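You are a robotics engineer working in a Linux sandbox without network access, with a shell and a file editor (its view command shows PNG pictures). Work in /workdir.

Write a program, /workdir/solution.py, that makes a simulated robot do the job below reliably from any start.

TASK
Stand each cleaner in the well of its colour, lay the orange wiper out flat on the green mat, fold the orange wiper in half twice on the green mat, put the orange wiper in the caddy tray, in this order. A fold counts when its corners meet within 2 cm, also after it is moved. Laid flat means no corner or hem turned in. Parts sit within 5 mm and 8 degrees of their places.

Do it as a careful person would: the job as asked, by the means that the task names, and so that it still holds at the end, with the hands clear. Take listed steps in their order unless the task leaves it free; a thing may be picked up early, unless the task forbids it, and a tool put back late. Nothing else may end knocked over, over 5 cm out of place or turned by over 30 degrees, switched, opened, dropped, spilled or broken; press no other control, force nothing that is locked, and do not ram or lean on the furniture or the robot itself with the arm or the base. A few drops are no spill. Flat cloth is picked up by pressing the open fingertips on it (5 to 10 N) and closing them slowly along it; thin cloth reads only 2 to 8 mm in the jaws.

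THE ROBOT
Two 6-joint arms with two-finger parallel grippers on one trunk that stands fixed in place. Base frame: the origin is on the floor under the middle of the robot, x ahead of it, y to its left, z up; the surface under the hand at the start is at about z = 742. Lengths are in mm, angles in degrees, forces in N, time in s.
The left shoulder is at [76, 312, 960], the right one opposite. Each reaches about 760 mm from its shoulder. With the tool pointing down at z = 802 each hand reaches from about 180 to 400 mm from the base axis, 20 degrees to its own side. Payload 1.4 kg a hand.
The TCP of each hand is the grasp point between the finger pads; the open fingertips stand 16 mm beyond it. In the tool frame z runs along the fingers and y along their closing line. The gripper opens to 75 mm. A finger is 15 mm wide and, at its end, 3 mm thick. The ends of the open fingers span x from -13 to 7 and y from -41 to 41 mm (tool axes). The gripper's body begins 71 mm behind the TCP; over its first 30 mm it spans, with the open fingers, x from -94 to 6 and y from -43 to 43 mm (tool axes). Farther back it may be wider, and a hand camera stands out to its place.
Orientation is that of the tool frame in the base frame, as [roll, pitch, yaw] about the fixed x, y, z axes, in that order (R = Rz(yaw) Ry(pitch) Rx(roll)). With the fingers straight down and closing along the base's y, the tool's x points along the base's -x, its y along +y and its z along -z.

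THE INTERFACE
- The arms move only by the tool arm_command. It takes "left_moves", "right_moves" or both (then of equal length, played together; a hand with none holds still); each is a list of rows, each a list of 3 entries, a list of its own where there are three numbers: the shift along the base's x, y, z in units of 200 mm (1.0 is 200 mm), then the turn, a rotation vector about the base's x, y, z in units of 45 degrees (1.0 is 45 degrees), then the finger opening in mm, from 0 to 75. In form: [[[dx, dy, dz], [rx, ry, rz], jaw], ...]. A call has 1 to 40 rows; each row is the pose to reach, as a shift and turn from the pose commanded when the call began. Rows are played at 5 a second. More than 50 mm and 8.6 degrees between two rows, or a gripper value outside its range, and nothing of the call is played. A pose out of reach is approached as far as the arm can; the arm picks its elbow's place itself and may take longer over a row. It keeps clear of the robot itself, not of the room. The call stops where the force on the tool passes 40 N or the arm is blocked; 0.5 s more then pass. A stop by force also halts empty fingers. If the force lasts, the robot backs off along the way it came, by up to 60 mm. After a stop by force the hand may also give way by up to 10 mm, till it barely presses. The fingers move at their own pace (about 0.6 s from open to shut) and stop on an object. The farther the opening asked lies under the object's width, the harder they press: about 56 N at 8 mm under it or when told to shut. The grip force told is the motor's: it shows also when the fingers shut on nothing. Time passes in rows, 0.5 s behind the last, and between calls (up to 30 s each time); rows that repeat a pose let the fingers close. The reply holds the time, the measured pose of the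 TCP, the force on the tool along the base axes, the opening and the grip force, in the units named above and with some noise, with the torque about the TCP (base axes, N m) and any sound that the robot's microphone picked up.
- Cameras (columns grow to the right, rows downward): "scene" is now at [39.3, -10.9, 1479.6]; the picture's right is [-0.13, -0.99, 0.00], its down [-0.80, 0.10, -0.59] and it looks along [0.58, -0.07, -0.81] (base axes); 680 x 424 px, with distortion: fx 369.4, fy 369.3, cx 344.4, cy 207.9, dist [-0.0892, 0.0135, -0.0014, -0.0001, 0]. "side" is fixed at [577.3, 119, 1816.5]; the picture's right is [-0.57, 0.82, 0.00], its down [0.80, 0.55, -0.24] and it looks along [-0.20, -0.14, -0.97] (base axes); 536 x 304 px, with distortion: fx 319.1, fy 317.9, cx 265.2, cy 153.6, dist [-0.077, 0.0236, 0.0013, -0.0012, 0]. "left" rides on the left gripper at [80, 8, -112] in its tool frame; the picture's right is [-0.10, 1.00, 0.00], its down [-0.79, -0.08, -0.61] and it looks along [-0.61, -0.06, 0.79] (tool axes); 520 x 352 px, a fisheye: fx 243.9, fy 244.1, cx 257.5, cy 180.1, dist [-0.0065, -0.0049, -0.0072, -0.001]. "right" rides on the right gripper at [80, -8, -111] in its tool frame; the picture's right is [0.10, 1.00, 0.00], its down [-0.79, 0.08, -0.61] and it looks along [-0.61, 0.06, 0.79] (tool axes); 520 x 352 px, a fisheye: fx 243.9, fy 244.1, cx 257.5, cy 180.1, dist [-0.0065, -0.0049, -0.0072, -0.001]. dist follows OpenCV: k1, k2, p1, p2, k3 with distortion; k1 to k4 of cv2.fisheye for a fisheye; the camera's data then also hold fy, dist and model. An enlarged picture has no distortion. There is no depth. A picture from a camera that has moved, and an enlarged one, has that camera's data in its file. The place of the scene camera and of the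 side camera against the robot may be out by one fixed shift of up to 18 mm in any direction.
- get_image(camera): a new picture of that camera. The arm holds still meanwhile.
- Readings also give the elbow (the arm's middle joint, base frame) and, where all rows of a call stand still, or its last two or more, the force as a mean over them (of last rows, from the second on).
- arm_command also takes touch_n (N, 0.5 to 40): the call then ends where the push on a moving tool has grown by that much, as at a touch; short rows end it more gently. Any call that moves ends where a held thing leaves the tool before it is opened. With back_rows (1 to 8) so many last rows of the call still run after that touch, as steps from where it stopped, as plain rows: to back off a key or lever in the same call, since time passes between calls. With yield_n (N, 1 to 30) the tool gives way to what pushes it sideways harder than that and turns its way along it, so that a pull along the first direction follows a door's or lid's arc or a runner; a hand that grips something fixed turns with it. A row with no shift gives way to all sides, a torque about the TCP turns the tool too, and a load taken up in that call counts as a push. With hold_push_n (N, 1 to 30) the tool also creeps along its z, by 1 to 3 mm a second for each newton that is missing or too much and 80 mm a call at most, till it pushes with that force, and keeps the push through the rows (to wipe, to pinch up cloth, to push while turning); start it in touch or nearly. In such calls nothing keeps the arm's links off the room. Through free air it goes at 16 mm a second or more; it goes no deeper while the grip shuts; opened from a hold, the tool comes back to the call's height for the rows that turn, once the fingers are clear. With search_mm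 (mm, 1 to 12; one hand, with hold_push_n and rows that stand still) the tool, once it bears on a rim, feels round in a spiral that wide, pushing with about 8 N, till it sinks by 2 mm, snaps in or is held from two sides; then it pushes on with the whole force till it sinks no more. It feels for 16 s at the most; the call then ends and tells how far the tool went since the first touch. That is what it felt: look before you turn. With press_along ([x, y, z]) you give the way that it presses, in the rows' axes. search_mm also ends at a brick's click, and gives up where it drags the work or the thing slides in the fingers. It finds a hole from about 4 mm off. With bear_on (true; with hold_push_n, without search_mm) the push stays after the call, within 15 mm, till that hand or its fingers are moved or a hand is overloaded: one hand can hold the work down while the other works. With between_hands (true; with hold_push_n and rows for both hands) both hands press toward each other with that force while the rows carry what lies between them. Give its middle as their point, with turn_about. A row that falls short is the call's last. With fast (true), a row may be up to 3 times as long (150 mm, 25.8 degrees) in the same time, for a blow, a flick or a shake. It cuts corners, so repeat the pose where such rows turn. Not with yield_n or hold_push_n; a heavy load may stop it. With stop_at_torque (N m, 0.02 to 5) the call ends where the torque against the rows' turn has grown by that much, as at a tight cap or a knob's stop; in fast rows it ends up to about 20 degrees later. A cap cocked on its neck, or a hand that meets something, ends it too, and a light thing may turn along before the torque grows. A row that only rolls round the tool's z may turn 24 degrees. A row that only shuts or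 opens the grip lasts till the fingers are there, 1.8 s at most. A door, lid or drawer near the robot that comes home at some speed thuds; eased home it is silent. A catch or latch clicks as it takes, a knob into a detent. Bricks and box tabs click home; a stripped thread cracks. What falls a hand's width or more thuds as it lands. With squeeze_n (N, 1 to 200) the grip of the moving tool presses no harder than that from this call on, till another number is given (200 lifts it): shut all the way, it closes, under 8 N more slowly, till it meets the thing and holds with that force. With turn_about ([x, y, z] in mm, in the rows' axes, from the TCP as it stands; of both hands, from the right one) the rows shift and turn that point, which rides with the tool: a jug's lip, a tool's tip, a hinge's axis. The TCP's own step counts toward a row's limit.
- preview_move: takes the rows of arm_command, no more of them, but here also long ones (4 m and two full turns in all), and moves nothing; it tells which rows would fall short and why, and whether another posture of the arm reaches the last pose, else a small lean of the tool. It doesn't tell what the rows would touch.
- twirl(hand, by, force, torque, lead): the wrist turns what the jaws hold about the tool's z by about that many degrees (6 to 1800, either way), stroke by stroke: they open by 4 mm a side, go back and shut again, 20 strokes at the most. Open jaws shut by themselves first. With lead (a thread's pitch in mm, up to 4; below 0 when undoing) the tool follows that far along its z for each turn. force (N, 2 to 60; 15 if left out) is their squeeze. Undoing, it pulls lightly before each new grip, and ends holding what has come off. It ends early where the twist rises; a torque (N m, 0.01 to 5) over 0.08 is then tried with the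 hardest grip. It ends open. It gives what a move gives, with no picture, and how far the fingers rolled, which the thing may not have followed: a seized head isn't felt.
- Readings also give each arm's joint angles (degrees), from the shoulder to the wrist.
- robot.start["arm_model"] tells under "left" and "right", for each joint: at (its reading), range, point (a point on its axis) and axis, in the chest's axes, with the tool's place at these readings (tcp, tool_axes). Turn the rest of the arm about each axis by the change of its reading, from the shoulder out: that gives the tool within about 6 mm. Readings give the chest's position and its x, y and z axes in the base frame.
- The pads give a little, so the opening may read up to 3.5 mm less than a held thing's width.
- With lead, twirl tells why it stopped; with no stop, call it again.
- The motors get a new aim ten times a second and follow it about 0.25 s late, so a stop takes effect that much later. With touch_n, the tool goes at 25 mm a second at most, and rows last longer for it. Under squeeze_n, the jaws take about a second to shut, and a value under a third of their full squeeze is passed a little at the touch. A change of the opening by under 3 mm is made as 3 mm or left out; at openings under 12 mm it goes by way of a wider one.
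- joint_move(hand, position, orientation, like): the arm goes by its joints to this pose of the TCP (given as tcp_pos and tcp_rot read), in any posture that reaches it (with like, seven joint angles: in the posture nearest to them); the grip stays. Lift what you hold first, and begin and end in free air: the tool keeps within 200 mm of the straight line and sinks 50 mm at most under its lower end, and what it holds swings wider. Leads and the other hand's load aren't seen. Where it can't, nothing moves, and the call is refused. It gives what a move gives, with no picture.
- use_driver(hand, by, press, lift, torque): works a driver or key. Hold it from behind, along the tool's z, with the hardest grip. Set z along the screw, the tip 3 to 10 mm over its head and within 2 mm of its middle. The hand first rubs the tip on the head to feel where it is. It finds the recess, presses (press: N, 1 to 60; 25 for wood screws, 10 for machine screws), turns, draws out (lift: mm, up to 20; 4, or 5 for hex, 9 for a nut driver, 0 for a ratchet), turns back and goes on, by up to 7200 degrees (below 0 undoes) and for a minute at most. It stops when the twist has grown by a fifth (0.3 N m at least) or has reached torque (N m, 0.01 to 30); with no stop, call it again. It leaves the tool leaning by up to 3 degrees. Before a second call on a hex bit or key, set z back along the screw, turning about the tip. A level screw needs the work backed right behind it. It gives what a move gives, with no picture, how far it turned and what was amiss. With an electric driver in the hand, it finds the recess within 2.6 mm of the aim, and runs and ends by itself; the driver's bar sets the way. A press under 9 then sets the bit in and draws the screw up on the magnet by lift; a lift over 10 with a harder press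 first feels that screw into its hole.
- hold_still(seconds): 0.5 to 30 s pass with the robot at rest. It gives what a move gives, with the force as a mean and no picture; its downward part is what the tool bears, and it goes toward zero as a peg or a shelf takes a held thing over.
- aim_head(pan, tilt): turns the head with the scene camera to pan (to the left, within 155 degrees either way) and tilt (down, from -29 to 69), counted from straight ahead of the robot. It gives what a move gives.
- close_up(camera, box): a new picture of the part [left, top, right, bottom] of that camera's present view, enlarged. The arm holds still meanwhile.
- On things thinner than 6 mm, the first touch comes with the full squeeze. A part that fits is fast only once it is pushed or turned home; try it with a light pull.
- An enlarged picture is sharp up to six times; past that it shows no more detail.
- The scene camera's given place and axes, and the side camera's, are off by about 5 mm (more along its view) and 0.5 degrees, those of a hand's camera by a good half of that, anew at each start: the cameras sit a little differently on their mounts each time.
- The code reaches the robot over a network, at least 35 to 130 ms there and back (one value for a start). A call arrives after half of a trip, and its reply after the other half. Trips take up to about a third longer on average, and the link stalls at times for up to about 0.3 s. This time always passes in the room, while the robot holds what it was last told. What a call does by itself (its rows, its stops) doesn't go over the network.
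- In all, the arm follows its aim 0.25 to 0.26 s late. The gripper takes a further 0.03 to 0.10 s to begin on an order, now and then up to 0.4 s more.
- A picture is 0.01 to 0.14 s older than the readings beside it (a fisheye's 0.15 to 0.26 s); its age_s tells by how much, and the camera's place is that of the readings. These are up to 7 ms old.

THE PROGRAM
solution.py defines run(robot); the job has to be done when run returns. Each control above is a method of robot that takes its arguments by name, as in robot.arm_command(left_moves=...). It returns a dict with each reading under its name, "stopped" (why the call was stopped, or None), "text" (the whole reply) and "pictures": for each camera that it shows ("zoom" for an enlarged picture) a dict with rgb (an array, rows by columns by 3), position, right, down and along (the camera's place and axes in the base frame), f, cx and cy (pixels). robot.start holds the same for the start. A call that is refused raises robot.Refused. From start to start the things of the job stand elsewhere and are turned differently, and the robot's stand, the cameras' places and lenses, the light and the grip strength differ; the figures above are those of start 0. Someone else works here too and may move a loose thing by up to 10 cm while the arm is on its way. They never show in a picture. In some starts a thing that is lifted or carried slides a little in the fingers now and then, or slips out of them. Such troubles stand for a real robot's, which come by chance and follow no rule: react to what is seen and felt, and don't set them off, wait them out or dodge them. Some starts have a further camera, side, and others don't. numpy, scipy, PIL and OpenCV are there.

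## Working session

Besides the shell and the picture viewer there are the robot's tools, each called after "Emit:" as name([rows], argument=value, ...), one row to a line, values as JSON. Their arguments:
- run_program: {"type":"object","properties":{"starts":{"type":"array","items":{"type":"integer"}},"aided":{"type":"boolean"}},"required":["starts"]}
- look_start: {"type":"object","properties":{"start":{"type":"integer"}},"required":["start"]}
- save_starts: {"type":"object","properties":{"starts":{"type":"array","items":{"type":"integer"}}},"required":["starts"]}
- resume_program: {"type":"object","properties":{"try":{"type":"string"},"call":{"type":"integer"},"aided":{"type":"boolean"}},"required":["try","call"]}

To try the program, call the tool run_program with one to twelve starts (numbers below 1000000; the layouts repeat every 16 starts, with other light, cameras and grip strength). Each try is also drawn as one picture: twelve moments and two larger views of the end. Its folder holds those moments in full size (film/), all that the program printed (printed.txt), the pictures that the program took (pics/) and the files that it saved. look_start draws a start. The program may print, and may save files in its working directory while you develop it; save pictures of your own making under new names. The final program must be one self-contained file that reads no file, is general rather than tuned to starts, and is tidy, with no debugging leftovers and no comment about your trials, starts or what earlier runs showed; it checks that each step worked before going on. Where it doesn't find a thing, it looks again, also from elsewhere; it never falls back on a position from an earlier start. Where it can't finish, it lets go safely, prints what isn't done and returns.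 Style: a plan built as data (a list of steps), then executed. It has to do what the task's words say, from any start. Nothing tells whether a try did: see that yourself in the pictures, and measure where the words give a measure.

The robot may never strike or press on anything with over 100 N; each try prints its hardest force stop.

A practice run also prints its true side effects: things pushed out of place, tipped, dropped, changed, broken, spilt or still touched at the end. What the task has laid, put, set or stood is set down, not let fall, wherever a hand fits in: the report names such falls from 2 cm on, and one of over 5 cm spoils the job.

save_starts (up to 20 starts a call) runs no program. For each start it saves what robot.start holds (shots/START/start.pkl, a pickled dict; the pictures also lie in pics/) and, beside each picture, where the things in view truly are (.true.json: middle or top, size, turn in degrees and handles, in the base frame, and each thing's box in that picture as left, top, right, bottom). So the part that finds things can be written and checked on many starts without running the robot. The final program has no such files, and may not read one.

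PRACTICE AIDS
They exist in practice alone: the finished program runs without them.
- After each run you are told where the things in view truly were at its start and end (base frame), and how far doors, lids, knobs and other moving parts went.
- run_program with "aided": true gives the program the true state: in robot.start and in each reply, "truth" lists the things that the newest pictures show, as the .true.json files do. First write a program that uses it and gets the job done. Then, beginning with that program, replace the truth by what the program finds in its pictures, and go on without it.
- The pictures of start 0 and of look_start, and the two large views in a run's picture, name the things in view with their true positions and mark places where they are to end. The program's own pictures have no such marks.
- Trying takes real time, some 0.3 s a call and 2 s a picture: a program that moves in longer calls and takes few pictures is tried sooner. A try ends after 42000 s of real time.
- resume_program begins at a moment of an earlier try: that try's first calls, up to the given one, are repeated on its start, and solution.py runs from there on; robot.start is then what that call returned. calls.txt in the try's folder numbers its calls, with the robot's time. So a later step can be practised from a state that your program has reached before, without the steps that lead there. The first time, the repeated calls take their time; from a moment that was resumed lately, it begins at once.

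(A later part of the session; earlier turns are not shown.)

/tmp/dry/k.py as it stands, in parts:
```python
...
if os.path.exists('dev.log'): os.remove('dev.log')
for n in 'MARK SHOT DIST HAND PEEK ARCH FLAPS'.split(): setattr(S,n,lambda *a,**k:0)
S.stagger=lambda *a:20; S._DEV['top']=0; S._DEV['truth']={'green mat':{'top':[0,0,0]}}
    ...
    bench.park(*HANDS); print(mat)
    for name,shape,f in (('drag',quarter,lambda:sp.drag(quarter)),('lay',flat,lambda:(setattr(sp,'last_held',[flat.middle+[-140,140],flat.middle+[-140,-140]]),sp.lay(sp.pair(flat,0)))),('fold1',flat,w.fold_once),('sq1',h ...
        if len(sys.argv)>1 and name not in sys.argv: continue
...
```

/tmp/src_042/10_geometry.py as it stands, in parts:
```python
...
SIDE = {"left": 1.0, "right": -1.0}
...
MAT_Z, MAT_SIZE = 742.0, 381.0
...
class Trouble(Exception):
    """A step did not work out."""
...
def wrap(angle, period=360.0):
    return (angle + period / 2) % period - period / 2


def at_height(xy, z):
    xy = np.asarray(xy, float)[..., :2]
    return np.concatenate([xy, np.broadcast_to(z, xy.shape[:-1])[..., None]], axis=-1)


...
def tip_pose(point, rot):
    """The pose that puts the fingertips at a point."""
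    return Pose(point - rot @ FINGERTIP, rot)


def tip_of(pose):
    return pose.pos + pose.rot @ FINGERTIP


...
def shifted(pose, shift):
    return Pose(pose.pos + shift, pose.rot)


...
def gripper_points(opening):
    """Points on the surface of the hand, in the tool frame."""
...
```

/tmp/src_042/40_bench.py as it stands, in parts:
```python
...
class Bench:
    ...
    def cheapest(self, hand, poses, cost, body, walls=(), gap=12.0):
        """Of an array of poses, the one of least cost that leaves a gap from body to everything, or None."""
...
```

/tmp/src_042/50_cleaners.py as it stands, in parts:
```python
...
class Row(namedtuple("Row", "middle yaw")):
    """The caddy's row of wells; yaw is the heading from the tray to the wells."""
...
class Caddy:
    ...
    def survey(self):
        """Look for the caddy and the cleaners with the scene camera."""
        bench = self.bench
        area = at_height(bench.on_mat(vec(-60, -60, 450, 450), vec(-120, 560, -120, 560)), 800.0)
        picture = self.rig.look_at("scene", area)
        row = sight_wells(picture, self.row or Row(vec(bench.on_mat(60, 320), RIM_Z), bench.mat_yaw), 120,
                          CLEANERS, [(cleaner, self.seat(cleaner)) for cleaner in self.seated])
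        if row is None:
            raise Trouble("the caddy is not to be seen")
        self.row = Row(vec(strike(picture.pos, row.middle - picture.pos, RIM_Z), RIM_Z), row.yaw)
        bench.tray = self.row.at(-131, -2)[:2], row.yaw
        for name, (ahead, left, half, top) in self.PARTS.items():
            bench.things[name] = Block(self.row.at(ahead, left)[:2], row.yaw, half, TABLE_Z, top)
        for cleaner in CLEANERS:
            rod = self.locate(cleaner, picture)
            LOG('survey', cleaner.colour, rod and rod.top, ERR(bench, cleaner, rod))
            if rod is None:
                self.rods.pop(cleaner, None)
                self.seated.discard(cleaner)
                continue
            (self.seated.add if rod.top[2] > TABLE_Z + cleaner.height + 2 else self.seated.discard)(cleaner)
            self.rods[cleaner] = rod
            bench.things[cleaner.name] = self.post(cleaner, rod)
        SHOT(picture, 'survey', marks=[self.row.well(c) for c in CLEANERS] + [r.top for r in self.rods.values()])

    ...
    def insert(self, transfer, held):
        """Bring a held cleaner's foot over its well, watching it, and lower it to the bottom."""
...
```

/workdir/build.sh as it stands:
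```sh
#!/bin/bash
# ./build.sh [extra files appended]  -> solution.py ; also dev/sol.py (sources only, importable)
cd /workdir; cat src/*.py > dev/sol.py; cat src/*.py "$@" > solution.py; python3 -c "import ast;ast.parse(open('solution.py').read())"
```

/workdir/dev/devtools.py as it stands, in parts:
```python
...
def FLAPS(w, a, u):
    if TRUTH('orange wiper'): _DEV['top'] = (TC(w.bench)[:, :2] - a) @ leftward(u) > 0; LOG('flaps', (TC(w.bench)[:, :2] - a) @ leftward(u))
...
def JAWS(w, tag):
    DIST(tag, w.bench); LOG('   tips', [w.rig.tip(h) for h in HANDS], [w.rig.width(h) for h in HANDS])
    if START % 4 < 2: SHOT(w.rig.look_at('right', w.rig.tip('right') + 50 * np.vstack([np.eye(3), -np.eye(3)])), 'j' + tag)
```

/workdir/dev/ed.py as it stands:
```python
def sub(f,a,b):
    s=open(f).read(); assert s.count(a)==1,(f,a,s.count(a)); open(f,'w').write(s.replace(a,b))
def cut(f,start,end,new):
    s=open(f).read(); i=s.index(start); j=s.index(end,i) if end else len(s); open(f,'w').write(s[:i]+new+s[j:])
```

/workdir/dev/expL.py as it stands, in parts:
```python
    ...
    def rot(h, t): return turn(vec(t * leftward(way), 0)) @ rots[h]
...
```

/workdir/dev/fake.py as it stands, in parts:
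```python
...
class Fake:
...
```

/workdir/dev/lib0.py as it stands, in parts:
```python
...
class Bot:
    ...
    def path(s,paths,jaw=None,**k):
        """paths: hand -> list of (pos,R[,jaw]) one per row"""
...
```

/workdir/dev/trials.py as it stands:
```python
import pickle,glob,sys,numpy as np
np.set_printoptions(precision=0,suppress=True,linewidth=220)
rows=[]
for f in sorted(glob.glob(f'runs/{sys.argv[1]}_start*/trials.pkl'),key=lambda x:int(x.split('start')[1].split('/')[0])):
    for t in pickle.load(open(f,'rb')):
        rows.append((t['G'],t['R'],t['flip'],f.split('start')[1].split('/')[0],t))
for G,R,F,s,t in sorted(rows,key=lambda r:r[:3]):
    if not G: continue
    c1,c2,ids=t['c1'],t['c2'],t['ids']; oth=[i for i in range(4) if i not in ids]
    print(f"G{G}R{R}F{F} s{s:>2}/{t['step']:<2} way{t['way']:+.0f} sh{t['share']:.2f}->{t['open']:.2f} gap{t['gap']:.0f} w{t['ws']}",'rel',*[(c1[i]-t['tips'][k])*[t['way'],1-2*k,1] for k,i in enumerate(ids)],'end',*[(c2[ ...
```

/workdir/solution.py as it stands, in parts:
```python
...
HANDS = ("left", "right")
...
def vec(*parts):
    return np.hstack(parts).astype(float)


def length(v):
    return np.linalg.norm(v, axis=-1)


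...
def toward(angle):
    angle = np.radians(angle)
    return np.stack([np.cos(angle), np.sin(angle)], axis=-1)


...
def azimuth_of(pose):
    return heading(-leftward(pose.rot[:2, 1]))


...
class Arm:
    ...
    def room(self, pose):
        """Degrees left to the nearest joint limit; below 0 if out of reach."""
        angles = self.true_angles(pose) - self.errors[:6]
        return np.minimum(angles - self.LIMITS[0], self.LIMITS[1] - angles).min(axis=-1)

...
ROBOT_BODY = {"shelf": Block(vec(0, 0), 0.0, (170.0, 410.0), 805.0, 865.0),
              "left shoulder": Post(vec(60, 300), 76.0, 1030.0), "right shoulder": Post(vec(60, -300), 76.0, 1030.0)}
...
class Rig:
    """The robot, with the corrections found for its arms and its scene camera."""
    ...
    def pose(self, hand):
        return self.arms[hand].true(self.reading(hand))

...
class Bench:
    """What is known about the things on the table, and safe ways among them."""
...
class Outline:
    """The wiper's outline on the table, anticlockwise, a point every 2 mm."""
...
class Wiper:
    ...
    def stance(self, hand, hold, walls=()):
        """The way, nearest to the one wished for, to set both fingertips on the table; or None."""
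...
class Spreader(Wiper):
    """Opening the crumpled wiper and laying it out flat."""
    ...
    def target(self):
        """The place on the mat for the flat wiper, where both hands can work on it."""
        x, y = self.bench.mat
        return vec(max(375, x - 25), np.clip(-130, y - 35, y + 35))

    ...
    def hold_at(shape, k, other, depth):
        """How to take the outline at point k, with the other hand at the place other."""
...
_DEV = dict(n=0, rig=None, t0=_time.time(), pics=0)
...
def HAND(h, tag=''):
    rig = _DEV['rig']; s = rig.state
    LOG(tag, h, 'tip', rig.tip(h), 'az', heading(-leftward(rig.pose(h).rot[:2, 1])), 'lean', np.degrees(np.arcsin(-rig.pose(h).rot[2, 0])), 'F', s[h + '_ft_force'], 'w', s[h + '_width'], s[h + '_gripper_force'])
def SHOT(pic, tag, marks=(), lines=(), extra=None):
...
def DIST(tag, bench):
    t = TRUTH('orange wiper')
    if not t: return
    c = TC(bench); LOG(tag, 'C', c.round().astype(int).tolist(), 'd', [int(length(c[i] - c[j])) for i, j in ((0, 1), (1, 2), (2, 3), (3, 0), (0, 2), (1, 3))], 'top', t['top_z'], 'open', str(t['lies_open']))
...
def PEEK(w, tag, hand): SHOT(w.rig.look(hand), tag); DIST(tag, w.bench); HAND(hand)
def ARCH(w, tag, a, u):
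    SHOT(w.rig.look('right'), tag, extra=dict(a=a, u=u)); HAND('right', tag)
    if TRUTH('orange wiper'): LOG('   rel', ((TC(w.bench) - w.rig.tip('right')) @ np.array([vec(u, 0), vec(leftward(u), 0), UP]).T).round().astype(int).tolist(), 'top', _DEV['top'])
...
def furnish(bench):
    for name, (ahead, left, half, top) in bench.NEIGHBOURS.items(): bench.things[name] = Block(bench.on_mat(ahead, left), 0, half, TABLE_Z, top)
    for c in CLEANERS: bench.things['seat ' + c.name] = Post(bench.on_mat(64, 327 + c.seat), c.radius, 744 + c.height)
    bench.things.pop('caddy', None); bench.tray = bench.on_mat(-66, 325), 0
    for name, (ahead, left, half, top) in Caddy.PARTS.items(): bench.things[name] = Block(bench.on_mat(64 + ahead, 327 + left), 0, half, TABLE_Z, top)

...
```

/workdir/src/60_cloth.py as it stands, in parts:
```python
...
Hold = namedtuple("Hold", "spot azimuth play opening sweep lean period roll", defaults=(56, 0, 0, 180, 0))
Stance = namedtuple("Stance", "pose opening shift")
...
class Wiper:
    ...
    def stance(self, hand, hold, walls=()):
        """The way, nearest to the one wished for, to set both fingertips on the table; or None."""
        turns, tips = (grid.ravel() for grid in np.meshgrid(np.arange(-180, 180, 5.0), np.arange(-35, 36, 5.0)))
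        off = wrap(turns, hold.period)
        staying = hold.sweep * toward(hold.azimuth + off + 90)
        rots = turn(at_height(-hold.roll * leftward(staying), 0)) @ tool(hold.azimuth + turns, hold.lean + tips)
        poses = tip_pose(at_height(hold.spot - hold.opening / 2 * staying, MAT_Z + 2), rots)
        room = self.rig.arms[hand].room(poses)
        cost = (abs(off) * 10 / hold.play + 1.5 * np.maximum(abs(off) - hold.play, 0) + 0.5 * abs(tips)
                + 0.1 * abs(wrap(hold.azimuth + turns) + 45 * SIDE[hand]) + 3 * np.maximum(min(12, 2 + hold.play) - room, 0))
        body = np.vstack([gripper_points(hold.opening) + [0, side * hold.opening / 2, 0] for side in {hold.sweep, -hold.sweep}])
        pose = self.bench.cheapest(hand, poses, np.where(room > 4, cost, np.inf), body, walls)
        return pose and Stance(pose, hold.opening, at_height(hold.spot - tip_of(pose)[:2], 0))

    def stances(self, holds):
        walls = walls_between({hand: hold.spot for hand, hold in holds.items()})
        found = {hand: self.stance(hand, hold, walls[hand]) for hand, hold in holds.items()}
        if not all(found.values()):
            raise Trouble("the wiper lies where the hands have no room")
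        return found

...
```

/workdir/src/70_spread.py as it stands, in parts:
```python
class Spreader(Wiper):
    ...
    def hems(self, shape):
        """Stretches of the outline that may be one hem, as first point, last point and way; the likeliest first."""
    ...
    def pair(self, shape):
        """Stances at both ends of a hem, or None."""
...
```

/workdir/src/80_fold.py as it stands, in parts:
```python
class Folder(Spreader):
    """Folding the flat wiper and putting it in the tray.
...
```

View /workdir/v/m.png

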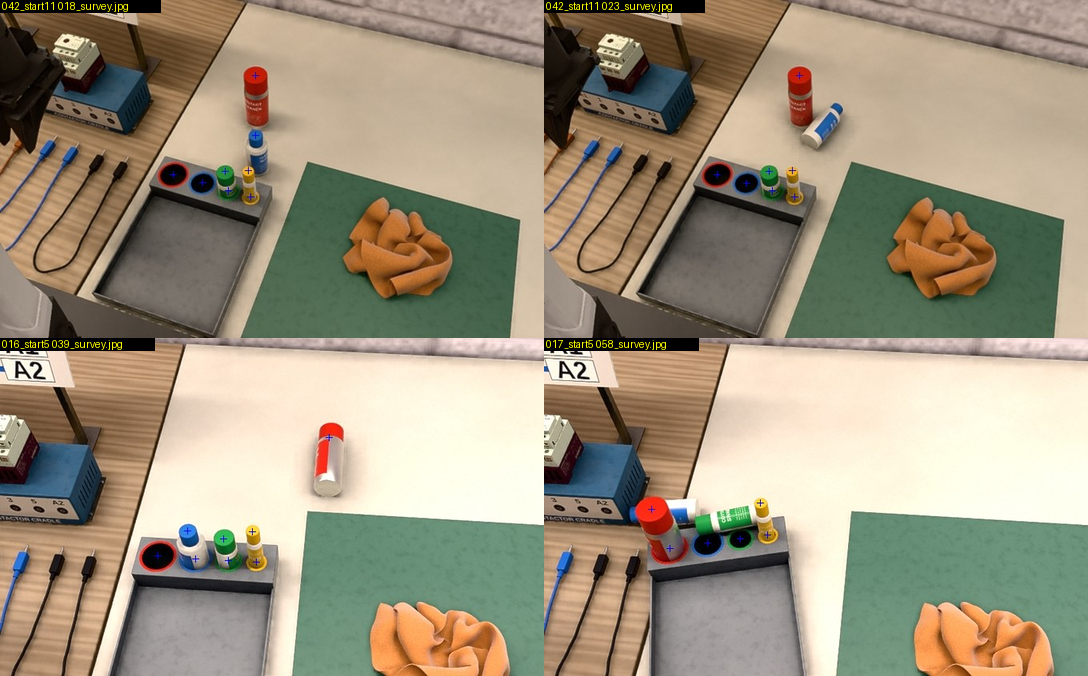

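```bash
cd /workdir; python - <<'E'
import sys; sys.path.insert(0,'dev')
from ed import *
sub('src/50_cleaners.py','''        if row is None:
            raise Trouble("the caddy is not to be seen")
        self.row = Row(''','''        if row is None and len(self.seated) < 2:
            raise Trouble("the caddy is not to be seen")
        row = row or self.row
        self.row = Row(''')
sub('/tmp/dry/k.py','sp.pair(flat,0)','sp.pair(flat)')
sub('/tmp/dry/k.py',"ARCH FLAPS'.split(): setattr(S,n,lambda *a,**k:0)","ARCH FLAPS JAWS'.split(): setattr(S,n,lambda *a,**k:0)\nS.Folder.bare_strip=lambda self,hem,along:(hem,8)")
E
cat dev/fake.py | cut -c1-250; ./build.sh dev/devtools.py dev/setup.py dev/expQ.py; cd /tmp/dry; time python k.py drag lay fold1 fold2 stow
```

```text
"""kinematic dry run of solution.py with a fake robot (no vision)"""
import sys,pickle,numpy as np,os
from scipy.spatial.transform import Rotation as Rt
class Fake:
    class Refused(Exception): pass
    def __init__(s,start): 
        s.start=pickle.load(open(f'/workdir/shots/{start}/start.pkl','rb')); s.s={k:v for k,v in s.start.items() if k!='pictures'}; s.check=None
    def arm_command(s,**k):
        for h in ('left','right'):
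            rows=k.get(h+'_moves')
            if not rows: continue
            p0=np.array(s.s[h+'_tcp_pos']); R0=Rt.from_euler('xyz',s.s[h+'_tcp_rot'],degrees=True); p,R=p0,R0
            for d,r,j in rows:
                pn=p0+200*np.array(d); Rn=Rt.from_rotvec(45*np.array(r),degrees=True)*R0
                if np.linalg.norm(pn-p)>50 or np.degrees((Rn*R.inv()).magnitude())>8.6: raise s.Refused('step')
                p,R=pn,Rn
                if s.check: s.check(h,p,R.as_matrix(),j)
            s.s[h+'_tcp_pos']=list(p); s.s[h+'_tcp_rot']=list(R.as_euler('xyz',degrees=True)); s.s[h+'_width']=max(j,3)
        s.s['t']+=.5+len(rows or k.get('left_moves'))/5
        return dict(s.s,stopped=None,text='')
    def __getattr__(s,n): return lambda **k: dict(s.s,stopped=None,text='',pictures=dict(s.start['pictures'],zoom=s.start['pictures']['scene']))
(360, -95)
   drag 22 s room/clear/gap/limb/tilt [  9   6  99  99 -42]     
   lay 34 s room/clear/gap/limb/tilt [  4 -11  33   4 -50]  l[243 -20 771]   
   fold1 31 s room/clear/gap/limb/tilt [  7  15  61  13 -35]     
   fold2 40 s room/clear/gap/limb/tilt [ 10  15  30  63 -38]     
   stow 25 s room/clear/gap/limb/tilt [ 15  12  99  99 -10]     
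(410, -245)
   drag 21 s room/clear/gap/limb/tilt [ 10   6  99  99 -35]     Traceback (most recent call last):
  File "/tmp/dry/k.py", line 37, in <module>
    try: f()
         ~^^
  File "/tmp/dry/k.py", line 34, in <lambda>
    for name,shape,f in (('drag',quarter,lambda:sp.drag(quarter)),('lay',flat,lambda:(setattr(sp,'last_held',[flat.middle+[-140,140],flat.middle+[-140,-140]]),sp.lay(sp.pair(flat)))),('fold1',flat,w.fold_once),('sq1',half,lambda:inspect(w,w.FIRST,'')),('fold2',half,w.fold_again),('sq2',quarter,lambda:inspect(w,w.SECOND,'')),('stow',quarter,w.stow)):
                                                                                                                                                               ~~~~~~^^^^^^^^^^^^^^^
  File "/workdir/solution.py", line 1432, in lay
    if not self.pinch(stances):
           ~~~~~~~~~~^^^^^^^^^
  File "/workdir/solution.py", line 1299, in pinch
    self.hover(stances, height)
    ~~~~~~~~~~^^^^^^^^^^^^^^^^^
  File "/workdir/solution.py", line 1281, in hover
    self.bench.travel({hand: shifted(stance.pose, (height + 13) * UP) for hand, stance in stances.items()},
                                                                                          ^^^^^^^^^^^^^
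AttributeError: 'NoneType' object has no attribute 'items'

real	0m18.180s
user	0m17.079s
sys	0m1.160s
```

```bash
cd /tmp/dry; cat > s.py <<'E'
import sys,time; sys.path[:0]=['/workdir','/workdir/dev']
import solution as S, numpy as np, os
from fake import Fake
from solution import *
for n in 'MARK SHOT DIST HAND PEEK ARCH FLAPS JAWS'.split(): setattr(S,n,lambda *a,**k:0)
def poly(pts):
    pts=np.array(pts,float); return Outline(np.vstack([np.linspace(a,b,int(length(b-a)/2),endpoint=False) for a,b in zip(pts,np.roll(pts,-1,0))]))
def rect(c,yaw,a,b): return poly([c+i*a*toward(yaw)+j*b*toward(yaw+90) for i,j in ((-1,-1),(1,-1),(1,1),(-1,1))])
for mat in [(x,y) for x in (360,410) for y in (-45,-95,-145,-195,-245)]:
    r=Fake(0); rig=Rig(r); bench=Bench(rig); bench.mat=vec(mat); S._DEV['rig']=rig; furnish(bench); sp=Spreader(bench)
    flat=rect(sp.target(),0,146,146); sp.last_held=[flat.middle+[-140,140],flat.middle+[-140,-140]]
    k,end,way=sp.hems(flat)[0]
    holds=sorted([sp.hold_at(flat,k,way),sp.hold_at(flat,end,-way)],key=lambda h:-h.spot[1])
    out=[]
    for h,hold in zip(HANDS,holds):
        s=sp.stance(h,hold); things=bench.things; bench.things=dict(ROBOT_BODY); s2=sp.stance(h,hold); bench.things=things
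        out.append(f"{h} {hold.spot} "+' / '.join(f"az {azimuth_of(s.pose):.0f} lean {np.degrees(np.arcsin(-s.pose.rot[2,0])):.0f} room {rig.arms[h].room(s.pose):.0f}" if s else 'None' for s in (s,s2)))
    print(mat,*out)
E
python s.py
```

```text
(360, -45) left [481.   31.8] az -90 lean 15 room 14 / az -90 lean 15 room 14 right [ 481.  -190.2] az 90 lean -0 room 30 / az 90 lean -0 room 30
(360, -95) left [481.  -18.2] az -90 lean 25 room 13 / az -90 lean 25 room 13 right [ 481.  -240.2] az 90 lean -0 room 33 / az 90 lean -0 room 33
(360, -145) left [481.  -18.2] az -90 lean 25 room 13 / az -90 lean 25 room 13 right [ 481.  -240.2] az 90 lean -0 room 33 / az 90 lean -0 room 33
(360, -195) left [481.  -48.2] az -90 lean 30 room 11 / az -90 lean 35 room 22 right [ 481.  -270.2] az 90 lean -0 room 35 / az 90 lean -0 room 35
(360, -245) left [481.  -98.2] az -20 lean 30 room 40 / az -80 lean 35 room 17 right [ 481.  -320.2] az 90 lean -0 room 31 / az 90 lean -0 room 31
(410, -45) left [491.   31.8] az -90 lean 20 room 15 / az -90 lean 20 room 15 right [ 491.  -190.2] az 90 lean -0 room 28 / az 90 lean -0 room 28
(410, -95) left [491.  -18.2] az 80 lean -25 room 13 / az -90 lean 30 room 16 right [ 491.  -240.2] az 90 lean -0 room 31 / az 90 lean -0 room 31
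(410, -145) left [491.  -18.2] az -40 lean 30 room 54 / az -90 lean 30 room 16 right [ 491.  -240.2] az 90 lean -0 room 31 / az 90 lean -0 room 31
(410, -195) left [491.  -48.2] az -160 lean -25 room 7 / az -90 lean 35 room 14 right [ 491.  -270.2] az 90 lean -0 room 32 / az 90 lean -0 room 32
(410, -245) left [491.  -98.2] None / az -75 lean 35 room 17 right [ 491.  -320.2] az 90 lean -0 room 31 / az 90 lean -0 room 31
```

```bash
cd /workdir; sed -n 1,101p dev/expG.py | cut -c1-260; python dev/trials.py 013 | cut -c1-200 | head -50
```

```text
def P3(bench, x, y, z): return at_height(bench.on_mat(x, y), MAT_Z + z)
def TC(bench): return np.array(TRUTH('orange wiper')['own_corners']) - vec(TRUTH('green mat')['top'])

def drag(w, shape):
    rig, bench = w.rig, w.bench; X = 365 - bench.mat[0]; b = shape.points; c = shape.middle
    free = np.min([length(b - p) for p in w.last_held], axis=0) if w.last_held else length(b - c) - .5 * np.maximum(b[:, 0] - c[0], 0)
    k = np.argmax(free + .3 * np.clip(shape.bend, 0, 90) - 2 * np.maximum(215 - b[:, 0], 0))
    st = w.stances({'right': Hold(b[k] + shape.inward(k) * 20, heading(shape.inward(k)), 60)})
    if not st: raise Trouble('no stance')
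    MARK([b[k]]); left = c[1] < bench.mat[1] - 110
    if w.pinch(st):
        path = [(-320, 420), (-210, 370), (160, 40), (172, 18)] if left else [(170, 410), (60, 360), (-305, 40), (-320, 18)]
        w.carry({'right': [at_height(rig.tip('right'), 950), P3(bench, X, *path[0])]})
        w.carry({'right': [P3(bench, X, *p) for p in path[1:]]})
    w.let_go(['right'])

def corner_hold(shape, k, other, G):
    c, u, v = shape.vertex(k)
    if abs(v @ unit(other - c)) > abs(u @ unit(other - c)): u, v = v, u
    d = unit(u + v)
    return {0: Hold(c + 14 * d, heading(d), 30, 56, 0), 1: Hold(c + 22 * d, heading(d) + 90, 12, 46, 0), 2: Hold(c + 34 * u + 8 * v, heading(u), 12, 50, 1),
            3: Hold(c + 11 * u + 24 * v, heading(v), 12, 46, 1), 4: Hold(c + 30 * d, heading(d), 12, 46, 1)}[G]

def pairs(w, shape, G):
    found = []
    for k, flaw in shape.corners():
        free = min([280] + [length(shape[k] - p) for p in w.last_held])
        for way in (1, -1):
            end, worth = shape.straight_from(k, way)
            free2 = min([280] + [length(shape[end] - p) for p in w.last_held]); skew = abs(wrap(heading(shape[end] - shape[k]) - 90, 180))
            found.append((0.3 * worth + 0.2 * free + 0.12 * free2 - flaw - 0.15 * skew, k, end, flaw, worth, free))
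    for score, k, end, flaw, worth, free in sorted(found, reverse=True):
        if score < 60: break
        along = unit(shape[end] - shape[k]); holds = []
        for j, o in ((k, end), (end, k)):
            if shape.bend[j] > 45: holds.append(corner_hold(shape, j, shape[o], G))
            else: holds.append(Hold(shape[j] + 8 * shape.inward(j) - (25 if shape.bend[j] < -10 else 0) * along, heading(along) + 90, 45))
        if length(holds[0].spot - holds[1].spot) < 95: continue
        holds.sort(key=lambda h: -h.spot[1])
        for order in (holds, holds[::-1]):
            line = heading(order[0].spot - order[1].spot)
            st = abs(wrap(line - 90)) < 85 and w.stances(dict(zip(HANDS, order)))
            if st:
                LOG('PAIR score', score, 'flaw', flaw, 'worth', worth, 'free', free, 'len', length(shape[end] - shape[k]), 'bend', shape.bend[k], shape.bend[end], 'line', line)
                MARK([h.spot for h in holds]); return st

def lay(w, st, G, R, flip, watch):
    rig, bench = w.rig, w.bench; X = lambda x: x - bench.mat[0]; c0 = TC(bench)
    ids = [np.argmin(length(c0[:, :2] + bench.mat - (tip_of(st[h].pose) + st[h].shift)[:2])) for h in HANDS]
    body = np.sign(c0[:, 0].mean() + bench.mat[0] - np.mean([st[h].pose.pos[0] for h in HANDS]))
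    held = w.pinch(st)
    if len(held) < 2:
        LOG('MISS', held); rig.move({h: shifted(rig.pose(h), -12 * UP) for h in HANDS}); w.let_go(HANDS); w.last_held = []; return
    def both(lst, az=None, step=36):
        w.carry({h: [P3(bench, x, y + SIDE[h] * gap / 2, z) for x, y, gap, z in lst] for h in HANDS}, az, step)
    gap = length(rig.tip('left') - rig.tip('right')); turned = wrap(90 - heading(rig.tip('left') - rig.tip('right')))
    now = {h: heading(-leftward(rig.pose(h).rot[:2, 1])) + turned for h in HANDS}
    way = -1 if G == 0 else (body if flip else -body)
    az = {'left': -85, 'right': 85 if now['right'] > -10 else -85}
    if G in (1, 2): az = {h: np.clip(now[h], -100, 70) for h in HANDS} if G == 2 or not flip else {h: -now[h] if abs(now[h]) < 60 else now[h] for h in HANDS}
    w.carry({h: [at_height(rig.tip(h), MAT_Z + 120)] for h in HANDS})
    top = np.hypot(285, max(265 - gap, 0)) + 20
    both([(X(430), max(125 - gap / 2, 0), gap - 8, top)], az)
    gap = w.stretch() - 3; y = max(125 - gap / 2, 0); depth = np.hypot(280, max(265 - gap, 0)); ws = [rig.width(h) for h in HANDS]
    start = min(215, X(600)) if way < 0 else max(-200, X(215)); end = 140 if way > 0 else -140 if gap > 220 else max(-140, X(262))
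    both([(start, y, gap, depth + 10)], step=25); rig.wait(.8); SHOT(rig.look('scene'), 'hang'); LOG('hang', rig.tip('left') - vec(bench.mat, 742), TC(bench).round().tolist())
    h = {1: 24, 2: 12, 3: 12}[R]
    path = [(start + 55 * way, y, gap, depth - 15), (end - 35 * way, y, gap, h + 16), (end, y, gap, h)]
    if watch:
        for p in [path[0]] + list(np.linspace(path[0], path[1], 6)[1:]) + [path[2]]:
            both([p], step=24); SHOT(rig.look('right'), 'watch'); LOG('watch', rig.tip('left') - vec(bench.mat, 742), TC(bench).round().tolist())
    else: both(path, step=26)
    c1 = TC(bench); tips = [rig.tip(h) - vec(bench.mat, 742) for h in HANDS]
    if R == 2 and G:
        rig.stand(dict.fromkeys(HANDS, vec([0] * 7, np.linspace(0, 50, 8), 50)), hold_push_n=4, press_along=[0, 0, -1])
        rig.move({h: shifted(rig.pose(h), 30 * UP) for h in HANDS}, step=15); w.let_go(HANDS, 50)
    elif R == 3 and G:
        rig.try_move({h: shifted(rig.pose(h), vec(way * 18, SIDE[h] * 20, 0)) for h in HANDS}, step=8, jaws=dict.fromkeys(HANDS, 16)); w.let_go(HANDS, 16)
    else: w.let_go(HANDS, 45)
    return dict(ids=ids, way=way, gap=gap, ws=ws, tips=tips, c1=c1, c0=c0)

def run2(robot):
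    rig, bench, w = setup(robot); rng = np.random.default_rng(START + 50); last = None; trials = []; watched = False
    for step in range(16):
        shape = w.outline(f's{step}' + (f' G{last["G"]}R{last["R"]}F{last["flip"]}' if last and last['G'] else ''))
        if last: last.update(c2=TC(bench), open=TRUTH('orange wiper')['lies_open'], step=step); trials.append(last); KEEP('trials', trials); last = None
        if rig.state['t'] > 370: break
        G = rng.choice([1, 2, 3, 3, 4, 4]) if shape.share > .66 else 0; R = rng.choice([1, 2, 3]) if G else 1; flip = rng.choice([0, 1])
        try:
            st = step and pairs(w, shape, G)
            if st:
                watch = G and not watched and START % 3 == 0; watched = watched or watch
                last = lay(w, st, G, R, flip, watch)
                if last: last.update(G=G, R=R, flip=flip, share=shape.share)
            else: drag(w, shape)
        except Trouble as e:
            LOG('TROUBLE', e); HAND('left'); HAND('right')
            held = w.holding()
            if held: rig.try_move({h: bench.aloft(h, at_height(rig.tip(h), 790), rig.pose(h).rot) for h in held})
            w.let_go(HANDS); w.last_held = []
G1R1F1 s 6/10 way+1 sh0.94->0.74 gap234 w[2.2, 2.2] rel [ 3. 11. -9.] [-13. -13.   8.] end [5. 4. 3.] [-23.  -5.  15.] far [172.   2.] [192.  15.]
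G1R1F1 s 9/11 way-1 sh0.87->0.81 gap234 w[1.9, 1.9] rel [-13.  15. -19.] [ 4. 17. -4.] end [-10.  20.   3.] [-12.  12.  15.] far [186.   1.] [242.   1.]
G1R1F1 s14/5  way+1 sh0.97->0.26 gap222 w[2.6, 0.0] rel [-6. -0. -6.] [-185. -214.  -14.] end [31. -1.  1.] [-185. -216.   11.] far [203.   1.] [157.   2.]
G1R2F0 s 1/9  way-1 sh0.79->0.78 gap235 w[1.8, 2.5] rel [20.  4.  4.] [15. 23. 10.] end [26. 11. 11.] [15. 27. 10.] far [239.   7.] [232.   2.]
G1R2F0 s 6/5  way+1 sh0.83->0.89 gap239 w[1.9, 2.2] rel [ 3. 20. 12.] [17. 11. 10.] end [15. 23.  9.] [23. 12.  1.] far [258.  14.] [203.   2.]
G1R2F0 s 7/9  way+1 sh0.87->0.84 gap252 w[1.9, 2.7] rel [ 5. 18. -9.] [-14.  -6.  -2.] end [-9. 22.  1.] [-18.   0.   6.] far [245.  14.] [242.   1.]
G1R2F1 s 3/7  way+1 sh0.86->0.66 gap224 w[2.3, 1.5] rel [-35.  -1.  12.] [-0.  6.  7.] end [-40.   6.  14.] [-12.   5.  21.] far [166.  26.] [207.   3.]
G1R3F0 s 5/10 way+1 sh0.87->0.90 gap238 w[5.0, 2.2] rel [-3.  0. 10.] [ 5. 15. -1.] end [19. -3. 16.] [19. 10.  2.] far [248.   9.] [253.   1.]
G2R1F1 s 5/5  way-1 sh0.91->0.81 gap234 w[6.5, 2.5] rel [13. -4. -0.] [-10.   1.  -2.] end [-4. -0. 22.] [-4. 25. 13.] far [212.  13.] [205.  24.]
G2R2F0 s 5/6  way+1 sh0.79->0.93 gap227 w[2.2, 1.4] rel [3. 1. 2.] [-27. -15.  -5.] end [5. 9. 1.] [-20.  -4.  25.] far [272.   1.] [289.   1.]
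G2R2F0 s 8/4  way+1 sh0.98->0.87 gap241 w[2.3, 1.9] rel [13. -2. -2.] [ 4.  0. 15.] end [15.  0.  1.] [ 8.  9. 24.] far [234.   1.] [245.  15.]
G2R2F1 s 0/7  way-1 sh0.98->0.88 gap273 w[1.4, 1.8] rel [-7. -2.  6.] [-9. -0.  8.] end [-3. -5. 19.] [-11.   4.   7.] far [241.   2.] [216.   9.]
G2R2F1 s 6/6  way+1 sh0.88->0.66 gap214 w[2.2, 1.9] rel [-7. 43. -9.] [-4. -1. 16.] end [-19.  43.   3.] [-11.   9.  17.] far [210.   1.] [138.  13.]
G2R3F1 s 0/10 way+1 sh0.79->0.72 gap260 w[2.2, 2.5] rel [18.  7. 24.] [24. -8. 16.] end [31. 22.  4.] [32. -1. 22.] far [215.   1.] [143.   1.]
G2R3F1 s 1/6  way-1 sh0.91->0.83 gap249 w[8.5, 1.8] rel [-3.  3. 15.] [-12.   3.  -3.] end [ 4. 23. 34.] [ -9. -11.   3.] far [223.   1.] [229.   7.]
G2R3F1 s 8/10 way+1 sh0.88->0.70 gap242 w[1.9, 2.3] rel [ 0. -2.  8.] [-9.  1. -5.] end [ 7. 19.  4.] [-2. 20.  4.] far [170.   9.] [166.   6.]
G2R3F1 s11/9  way+1 sh0.97->0.75 gap228 w[1.9, 2.2] rel [-9. 23. 12.] [-7.  1. -5.] end [14. 16. 12.] [ 1. 21.  2.] far [249.   7.] [163.  13.]
G3R1F0 s 1/5  way+1 sh0.86->0.93 gap271 w[1.1, 2.0] rel [ 2. -3.  6.] [-0.  8.  6.] end [16. 10. 12.] [12.  5.  8.] far [235.  12.] [254.   1.]
G3R1F0 s14/4  way+1 sh0.85->0.99 gap285 w[1.6, 1.3] rel [-5. 10.  6.] [-2.  4. -5.] end [15.  5.  4.] [11.  4.  3.] far [281.   1.] [267.  21.]
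G3R1F1 s 2/8  way+1 sh0.97->0.98 gap283 w[1.7, 1.7] rel [  4. -14.  18.] [-6. -6.  0.] end [ 37. -13.   1.] [40.  5.  7.] far [243.   7.] [236.   8.]
G3R1F1 s 4/8  way-1 sh0.87->0.35 gap265 w[1.5, 0.0] rel [-0. 13.  5.] [-236. -340.   -0.] end [ 7. 10. 15.] [-235. -340.   23.] far [184.   2.] [249.   1.]
G3R1F1 s 6/3  way-1 sh0.83->0.98 gap260 w[1.9, 1.6] rel [ 4. 14. -2.] [ 1. 18. -4.] end [26. 13. 13.] [15. 17. 12.] far [282.   1.] [250.  11.]
G3R1F1 s 8/7  way-1 sh0.84->1.00 gap245 w[1.5, 2.3] rel [ -6. -13.  11.] [ 6.  7. -3.] end [24. 37.  4.] [30. 11. 14.] far [258.  10.] [265.   1.]
G3R2F0 s 7/6  way-1 sh0.95->0.91 gap275 w[1.9, 3.2] rel [-0.  0. -7.] [-19.   6.   4.] end [4. 4. 1.] [-5.  4.  1.] far [254.  12.] [237.   1.]
G3R2F0 s11/11 way-1 sh0.89->0.97 gap252 w[1.6, 2.2] rel [0. 3. 1.] [ 1. 18.  4.] end [10.  3.  1.] [14. 18.  7.] far [275.   5.] [276.  16.]
G3R3F1 s 6/8  way-1 sh0.86->0.89 gap267 w[1.6, 1.9] rel [ -5. -14.   4.] [ 1. 18. -8.] end [ 13. -14.  14.] [ 3. 18. 14.] far [253.  10.] [257.   1.]
G3R3F1 s 7/4  way-1 sh0.96->0.99 gap273 w[1.6, 2.2] rel [1. 5. 6.] [-19.  13.  -8.] end [15.  6.  1.] [-2. 13. 15.] far [282.   8.] [284.   1.]
G3R3F1 s 8/3  way-1 sh0.73->0.99 gap265 w[1.9, 2.7] rel [ 3.  8. -1.] [ 6.  7. -4.] end [14. 17.  1.] [21.  6. 16.] far [256.   7.] [278.   1.]
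G3R3F1 s 8/5  way+1 sh0.85->0.91 gap269 w[2.7, 1.5] rel [-2.  0. -4.] [-7.  8. 11.] end [12. 10. 11.] [13. 10.  1.] far [277.   1.] [234.  17.]
G3R3F1 s14/9  way-1 sh0.91->0.97 gap270 w[1.6, 1.8] rel [ 2.  1. -3.] [ 4. -0. 16.] end [15.  5.  2.] [27. 10.  1.] far [277.   1.] [260.   4.]
G4R1F0 s 1/7  way+1 sh0.82->0.97 gap239 w[2.3, 1.8] rel [-3. 17. 12.] [3. 4. 3.] end [26. 24.  7.] [ 8. 18.  8.] far [252.   6.] [270.  24.]
G4R1F0 s 2/7  way+1 sh0.88->0.98 gap214 w[1.5, 1.9] rel [ 7. 43.  9.] [-2.  6.  4.] end [14. 50.  5.] [ 8. 11.  2.] far [250.  16.] [273.   1.]
G4R1F0 s 6/9  way+1 sh0.88->0.96 gap267 w[2.2, 2.9] rel [-4.  3. 16.] [-0. -7. -2.] end [24.  6. 17.] [23. -3.  1.] far [244.  17.] [246.   1.]
G4R1F1 s 3/5  way-1 sh0.90->0.74 gap253 w[2.1, 2.3] rel [ 3. 21.  1.] [-3. -4.  5.] end [-11.  26.   1.] [-33.  -7.  10.] far [158.  13.] [253.   3.]
G4R1F1 s 3/8  way+1 sh0.67->0.78 gap238 w[2.7, 1.9] rel [-19.  -1.  31.] [ -4. -12.   8.] end [-1. -4. 27.] [-13.   9.  23.] far [186.   1.] [197.   1.]
G4R1F1 s 4/7  way-1 sh0.82->0.88 gap244 w[2.7, 2.3] rel [ 5. 17. 19.] [-1.  2. -7.] end [21. 15. 46.] [-6.  4. 18.] far [256.   4.] [234.   1.]
G4R1F1 s 5/8  way+1 sh0.93->0.72 gap227 w[2.2, 1.8] rel [-3.  9. -3.] [ 0. -1. -3.] end [-12.  16.  10.] [-14.  15.  12.] far [178.   7.] [241.   1.]
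G4R2F0 s 0/5  way+1 sh0.79->0.95 gap273 w[1.4, 1.8] rel [-4.  1.  4.] [ 16. -17.   7.] end [ 5.  3. 14.] [31. -8. 14.] far [271.  10.] [244.  11.]
G4R2F0 s 2/9  way-1 sh0.97->0.89 gap229 w[1.7, 2.5] rel [2. 4. 2.] [-1.  8.  9.] end [30. 11. 15.] [-15.  20.  10.] far [232.   5.] [246.   6.]
G4R2F0 s 3/6  way+1 sh0.72->0.88 gap234 w[2.1, 1.9] rel [-20.  12.  13.] [ 1. -1. 12.] end [ 3. 23. 13.] [16. 16.  3.] far [220.  13.] [246.   9.]
G4R2F0 s 7/5  way+1 sh0.97->0.95 gap255 w[2.2, 2.2] rel [ 5. -9.  7.] [-5. -1.  1.] end [21.  5. 14.] [5. 3. 1.] far [254.  13.] [270.   1.]
G4R2F1 s 1/8  way+1 sh0.97->0.80 gap239 w[1.8, 1.8] rel [ 1. 21. 12.] [ -8. -10.  20.] end [-11.  30.  28.] [-23. -21.  12.] far [195.   1.] [213.   5.]
G4R2F1 s 6/4  way-1 sh0.96->0.85 gap253 w[2.2, 1.9] rel [-3.  2. 18.] [-0. -8. -4.] end [ 0.  8. 26.] [-9.  9. 20.] far [257.   3.] [236.   1.]
G4R2F1 s 8/11 way+1 sh0.70->0.76 gap250 w[1.5, 1.5] rel [-1. -5.  9.] [-5.  2.  3.] end [14. -5.  5.] [-2. 18.  5.] far [186.   1.] [251.   1.]
G4R2F1 s11/4  way-1 sh0.89->0.97 gap240 w[2.4, 1.9] rel [-1.  1. 12.] [-4. -3.  7.] end [19. 17.  8.] [25. 18. 10.] far [247.   1.] [264.   1.]
G4R2F1 s11/10 way+1 sh0.76->0.90 gap267 w[1.1, 1.6] rel [ 1. -9. 13.] [ 0. -3. 13.] end [ 21. -18.  15.] [17.  9. 13.] far [249.   1.] [255.   4.]
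G4R3F0 s 0/6  way-1 sh0.94->0.99 gap229 w[1.8, 1.8] rel [ -4. -12.  11.] [ 2. 14. -2.] end [17. 36.  6.] [ 6. 18.  1.] far [265.  15.] [277.  11.]
G4R3F0 s 7/8  way-1 sh0.91->0.88 gap232 w[2.4, 1.9] rel [-4. -2. -5.] [-17.  -0.   5.] end [ 9. 41.  1.] [13.  9.  9.] far [242.   7.] [223.   1.]
G4R3F0 s11/5  way+1 sh0.96->0.95 gap251 w[1.9, 1.9] rel [ 1. -3.  5.] [ 1. -0. -3.] end [24. 12.  1.] [19. 12.  1.] far [257.   8.] [250.   1.]
G4R3F0 s11/8  way+1 sh0.96->0.98 gap256 w[1.9, 2.2] rel [-0. -3.  5.] [ 1. -0. -5.] end [19. 11.  1.] [22. 11.  1.] far [252.  11.] [268.   1.]
```

```bash
cd /workdir; python - <<'E'
import sys; sys.path.insert(0,'dev')
from ed import *
cut('src/60_cloth.py','        poses = tip_pose(at_height(hold.spot - hold.opening / 2 * staying','    def stances(self',
'''        halfway = tip_pose(at_height(hold.spot - hold.opening / 4 * staying, MAT_Z + 2), rots)
        room = self.rig.arms[hand].room(halfway)
        cost = (abs(off) * 10 / hold.play + 1.5 * np.maximum(abs(off) - hold.play, 0) + 0.5 * abs(tips)
                + 0.1 * abs(wrap(hold.azimuth + turns) + 45 * SIDE[hand]) + 3 * np.maximum(min(14, 6 + hold.play) - room, 0))
        body = np.vstack([gripper_points(hold.opening) + [0, side * hold.opening / 4, 0] for side in {hold.sweep, -hold.sweep}])
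        pose = self.bench.cheapest(hand, halfway, np.where(room > 4, cost, np.inf), body, walls, gap=10)
        if pose is None:
            return None
        shift = at_height(hold.spot - tip_of(pose)[:2], 0)
        return Stance(shifted(pose, -shift), hold.opening, 2 * shift)

''')
E
cat dev/ed.py; ./build.sh dev/devtools.py dev/setup.py dev/expQ.py; cd /tmp/dry; cat > s2.py <<'E'
exec(open('s.py').read().split('for mat in')[0])
for mat in ((360,-245),(410,-145),(410,-195),(410,-245)):
    r=Fake(0); rig=Rig(r); bench=Bench(rig); bench.mat=vec(mat); S._DEV['rig']=rig; furnish(bench); sp=Spreader(bench)
    print(mat,'cols dy 45..-45')
    for x in (355,370,385,400,415):
        out=[]
        for dy in (45,30,15,0,-15,-30,-45):
            s=sp.stance('left',Hold(vec(x+106,mat[1]+dy+106),90,12,52,sweep=1,roll=3))
            out.append(f"{azimuth_of(s.pose):4.0f}/{np.degrees(np.arcsin(-s.pose.rot[2,0])):3.0f}/{rig.arms['left'].room(s.pose):2.0f}" if s else '    None   ')
        print(x,*out)
E
python s2.py
```

```text
def sub(f,a,b):
    s=open(f).read(); assert s.count(a)==1,(f,a,s.count(a)); open(f,'w').write(s.replace(a,b))
def cut(f,start,end,new):
    s=open(f).read(); i=s.index(start); j=s.index(end,i) if end else len(s); open(f,'w').write(s[:i]+new+s[j:])
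(360, -245) cols dy 45..-45
355 -100/ 35/-13  -40/ 35/50  -40/ 25/21  -45/ 30/27  -50/ 30/16  -50/ 30/ 5  -55/ 35/12
370  -95/ 35/-13  -30/ 25/24  -35/ 30/30  -40/ 30/22  -45/ 30/ 9  -40/ 35/22  -50/ 35/ 5
385  -25/ 35/47  -25/ 25/17  -30/ 30/24  -35/ 30/15  -30/ 35/24  -40/ 35/13     None   
400  -15/ 30/32  -20/ 30/25  -30/ 30/16  -25/ 35/25  -30/ 35/16     None        None   
415  -15/ 30/24  -20/ 30/17  -15/ 35/24  -25/ 35/16     None        None        None   
(410, -145) cols dy 45..-45
355   75/ 10/-12   75/  0/ 5   75/-10/12   75/-15/10   75/-20/ 9  -90/ 25/ 1  -90/ 30/ 9
370 -110/ 25/-5 -110/ 30/-13   80/ -5/-13   80/-15/ 6   80/-20/ 6   75/-30/-13  -90/ 35/10
385 -105/ 30/-13 -105/ 30/-13 -100/ 30/-13   80/-15/-13   80/-20/-13   80/-30/-13  -85/ 35/ 6
400  -95/ 30/ 0  -95/ 30/-13  -40/ 20/23  -45/ 20/13  -50/ 25/21  -55/ 25/ 9  -80/ 35/-0
415  -90/ 30/-13  -35/ 35/56  -35/ 20/16  -40/ 25/24  -45/ 25/14  -50/ 30/21  -70/ 35/ 7
(410, -195) cols dy 45..-45
355  -60/ 20/29  -60/ 25/36  -60/ 20/17  -65/ 25/22  -65/ 25/14  -70/ 30/18  -70/ 30/ 9
370  -55/ 25/37  -55/ 30/43  -55/ 20/ 9  -55/ 25/21  -60/ 30/25  -65/ 30/13  -60/ 30/ 9
385  -50/ 25/33  -45/ 25/31  -50/ 30/35  -50/ 25/15  -55/ 30/21  -60/ 30/ 7  -55/ 35/22
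400  -40/ 30/42  -40/ 30/38  -40/ 25/19  -45/ 30/26  -50/ 30/15  -45/ 35/27  -55/ 35/12
415  -35/ 35/48  -35/ 35/44  -35/ 30/28  -40/ 30/20  -45/ 30/ 7  -40/ 35/22  -50/ 35/ 4
(410, -245) cols dy 45..-45
355  -60/ 25/24  -60/ 25/16  -60/ 30/25  -65/ 30/12  -60/ 35/25  -60/ 35/18  -60/ 35/ 7
370  -55/ 25/18  -55/ 30/27  -55/ 30/20  -55/ 30/11  -55/ 35/21  -55/ 35/12  -50/ 35/ 5
385  -50/ 25/11  -45/ 30/25  -50/ 30/14  -45/ 35/27  -45/ 35/19  -45/ 35/ 9     None   
400  -40/ 30/26  -40/ 30/19  -40/ 35/28  -40/ 35/21  -40/ 35/12     None        None   
415  -35/ 35/34  -35/ 35/28  -35/ 35/22  -35/ 35/13     None        None        None   
```

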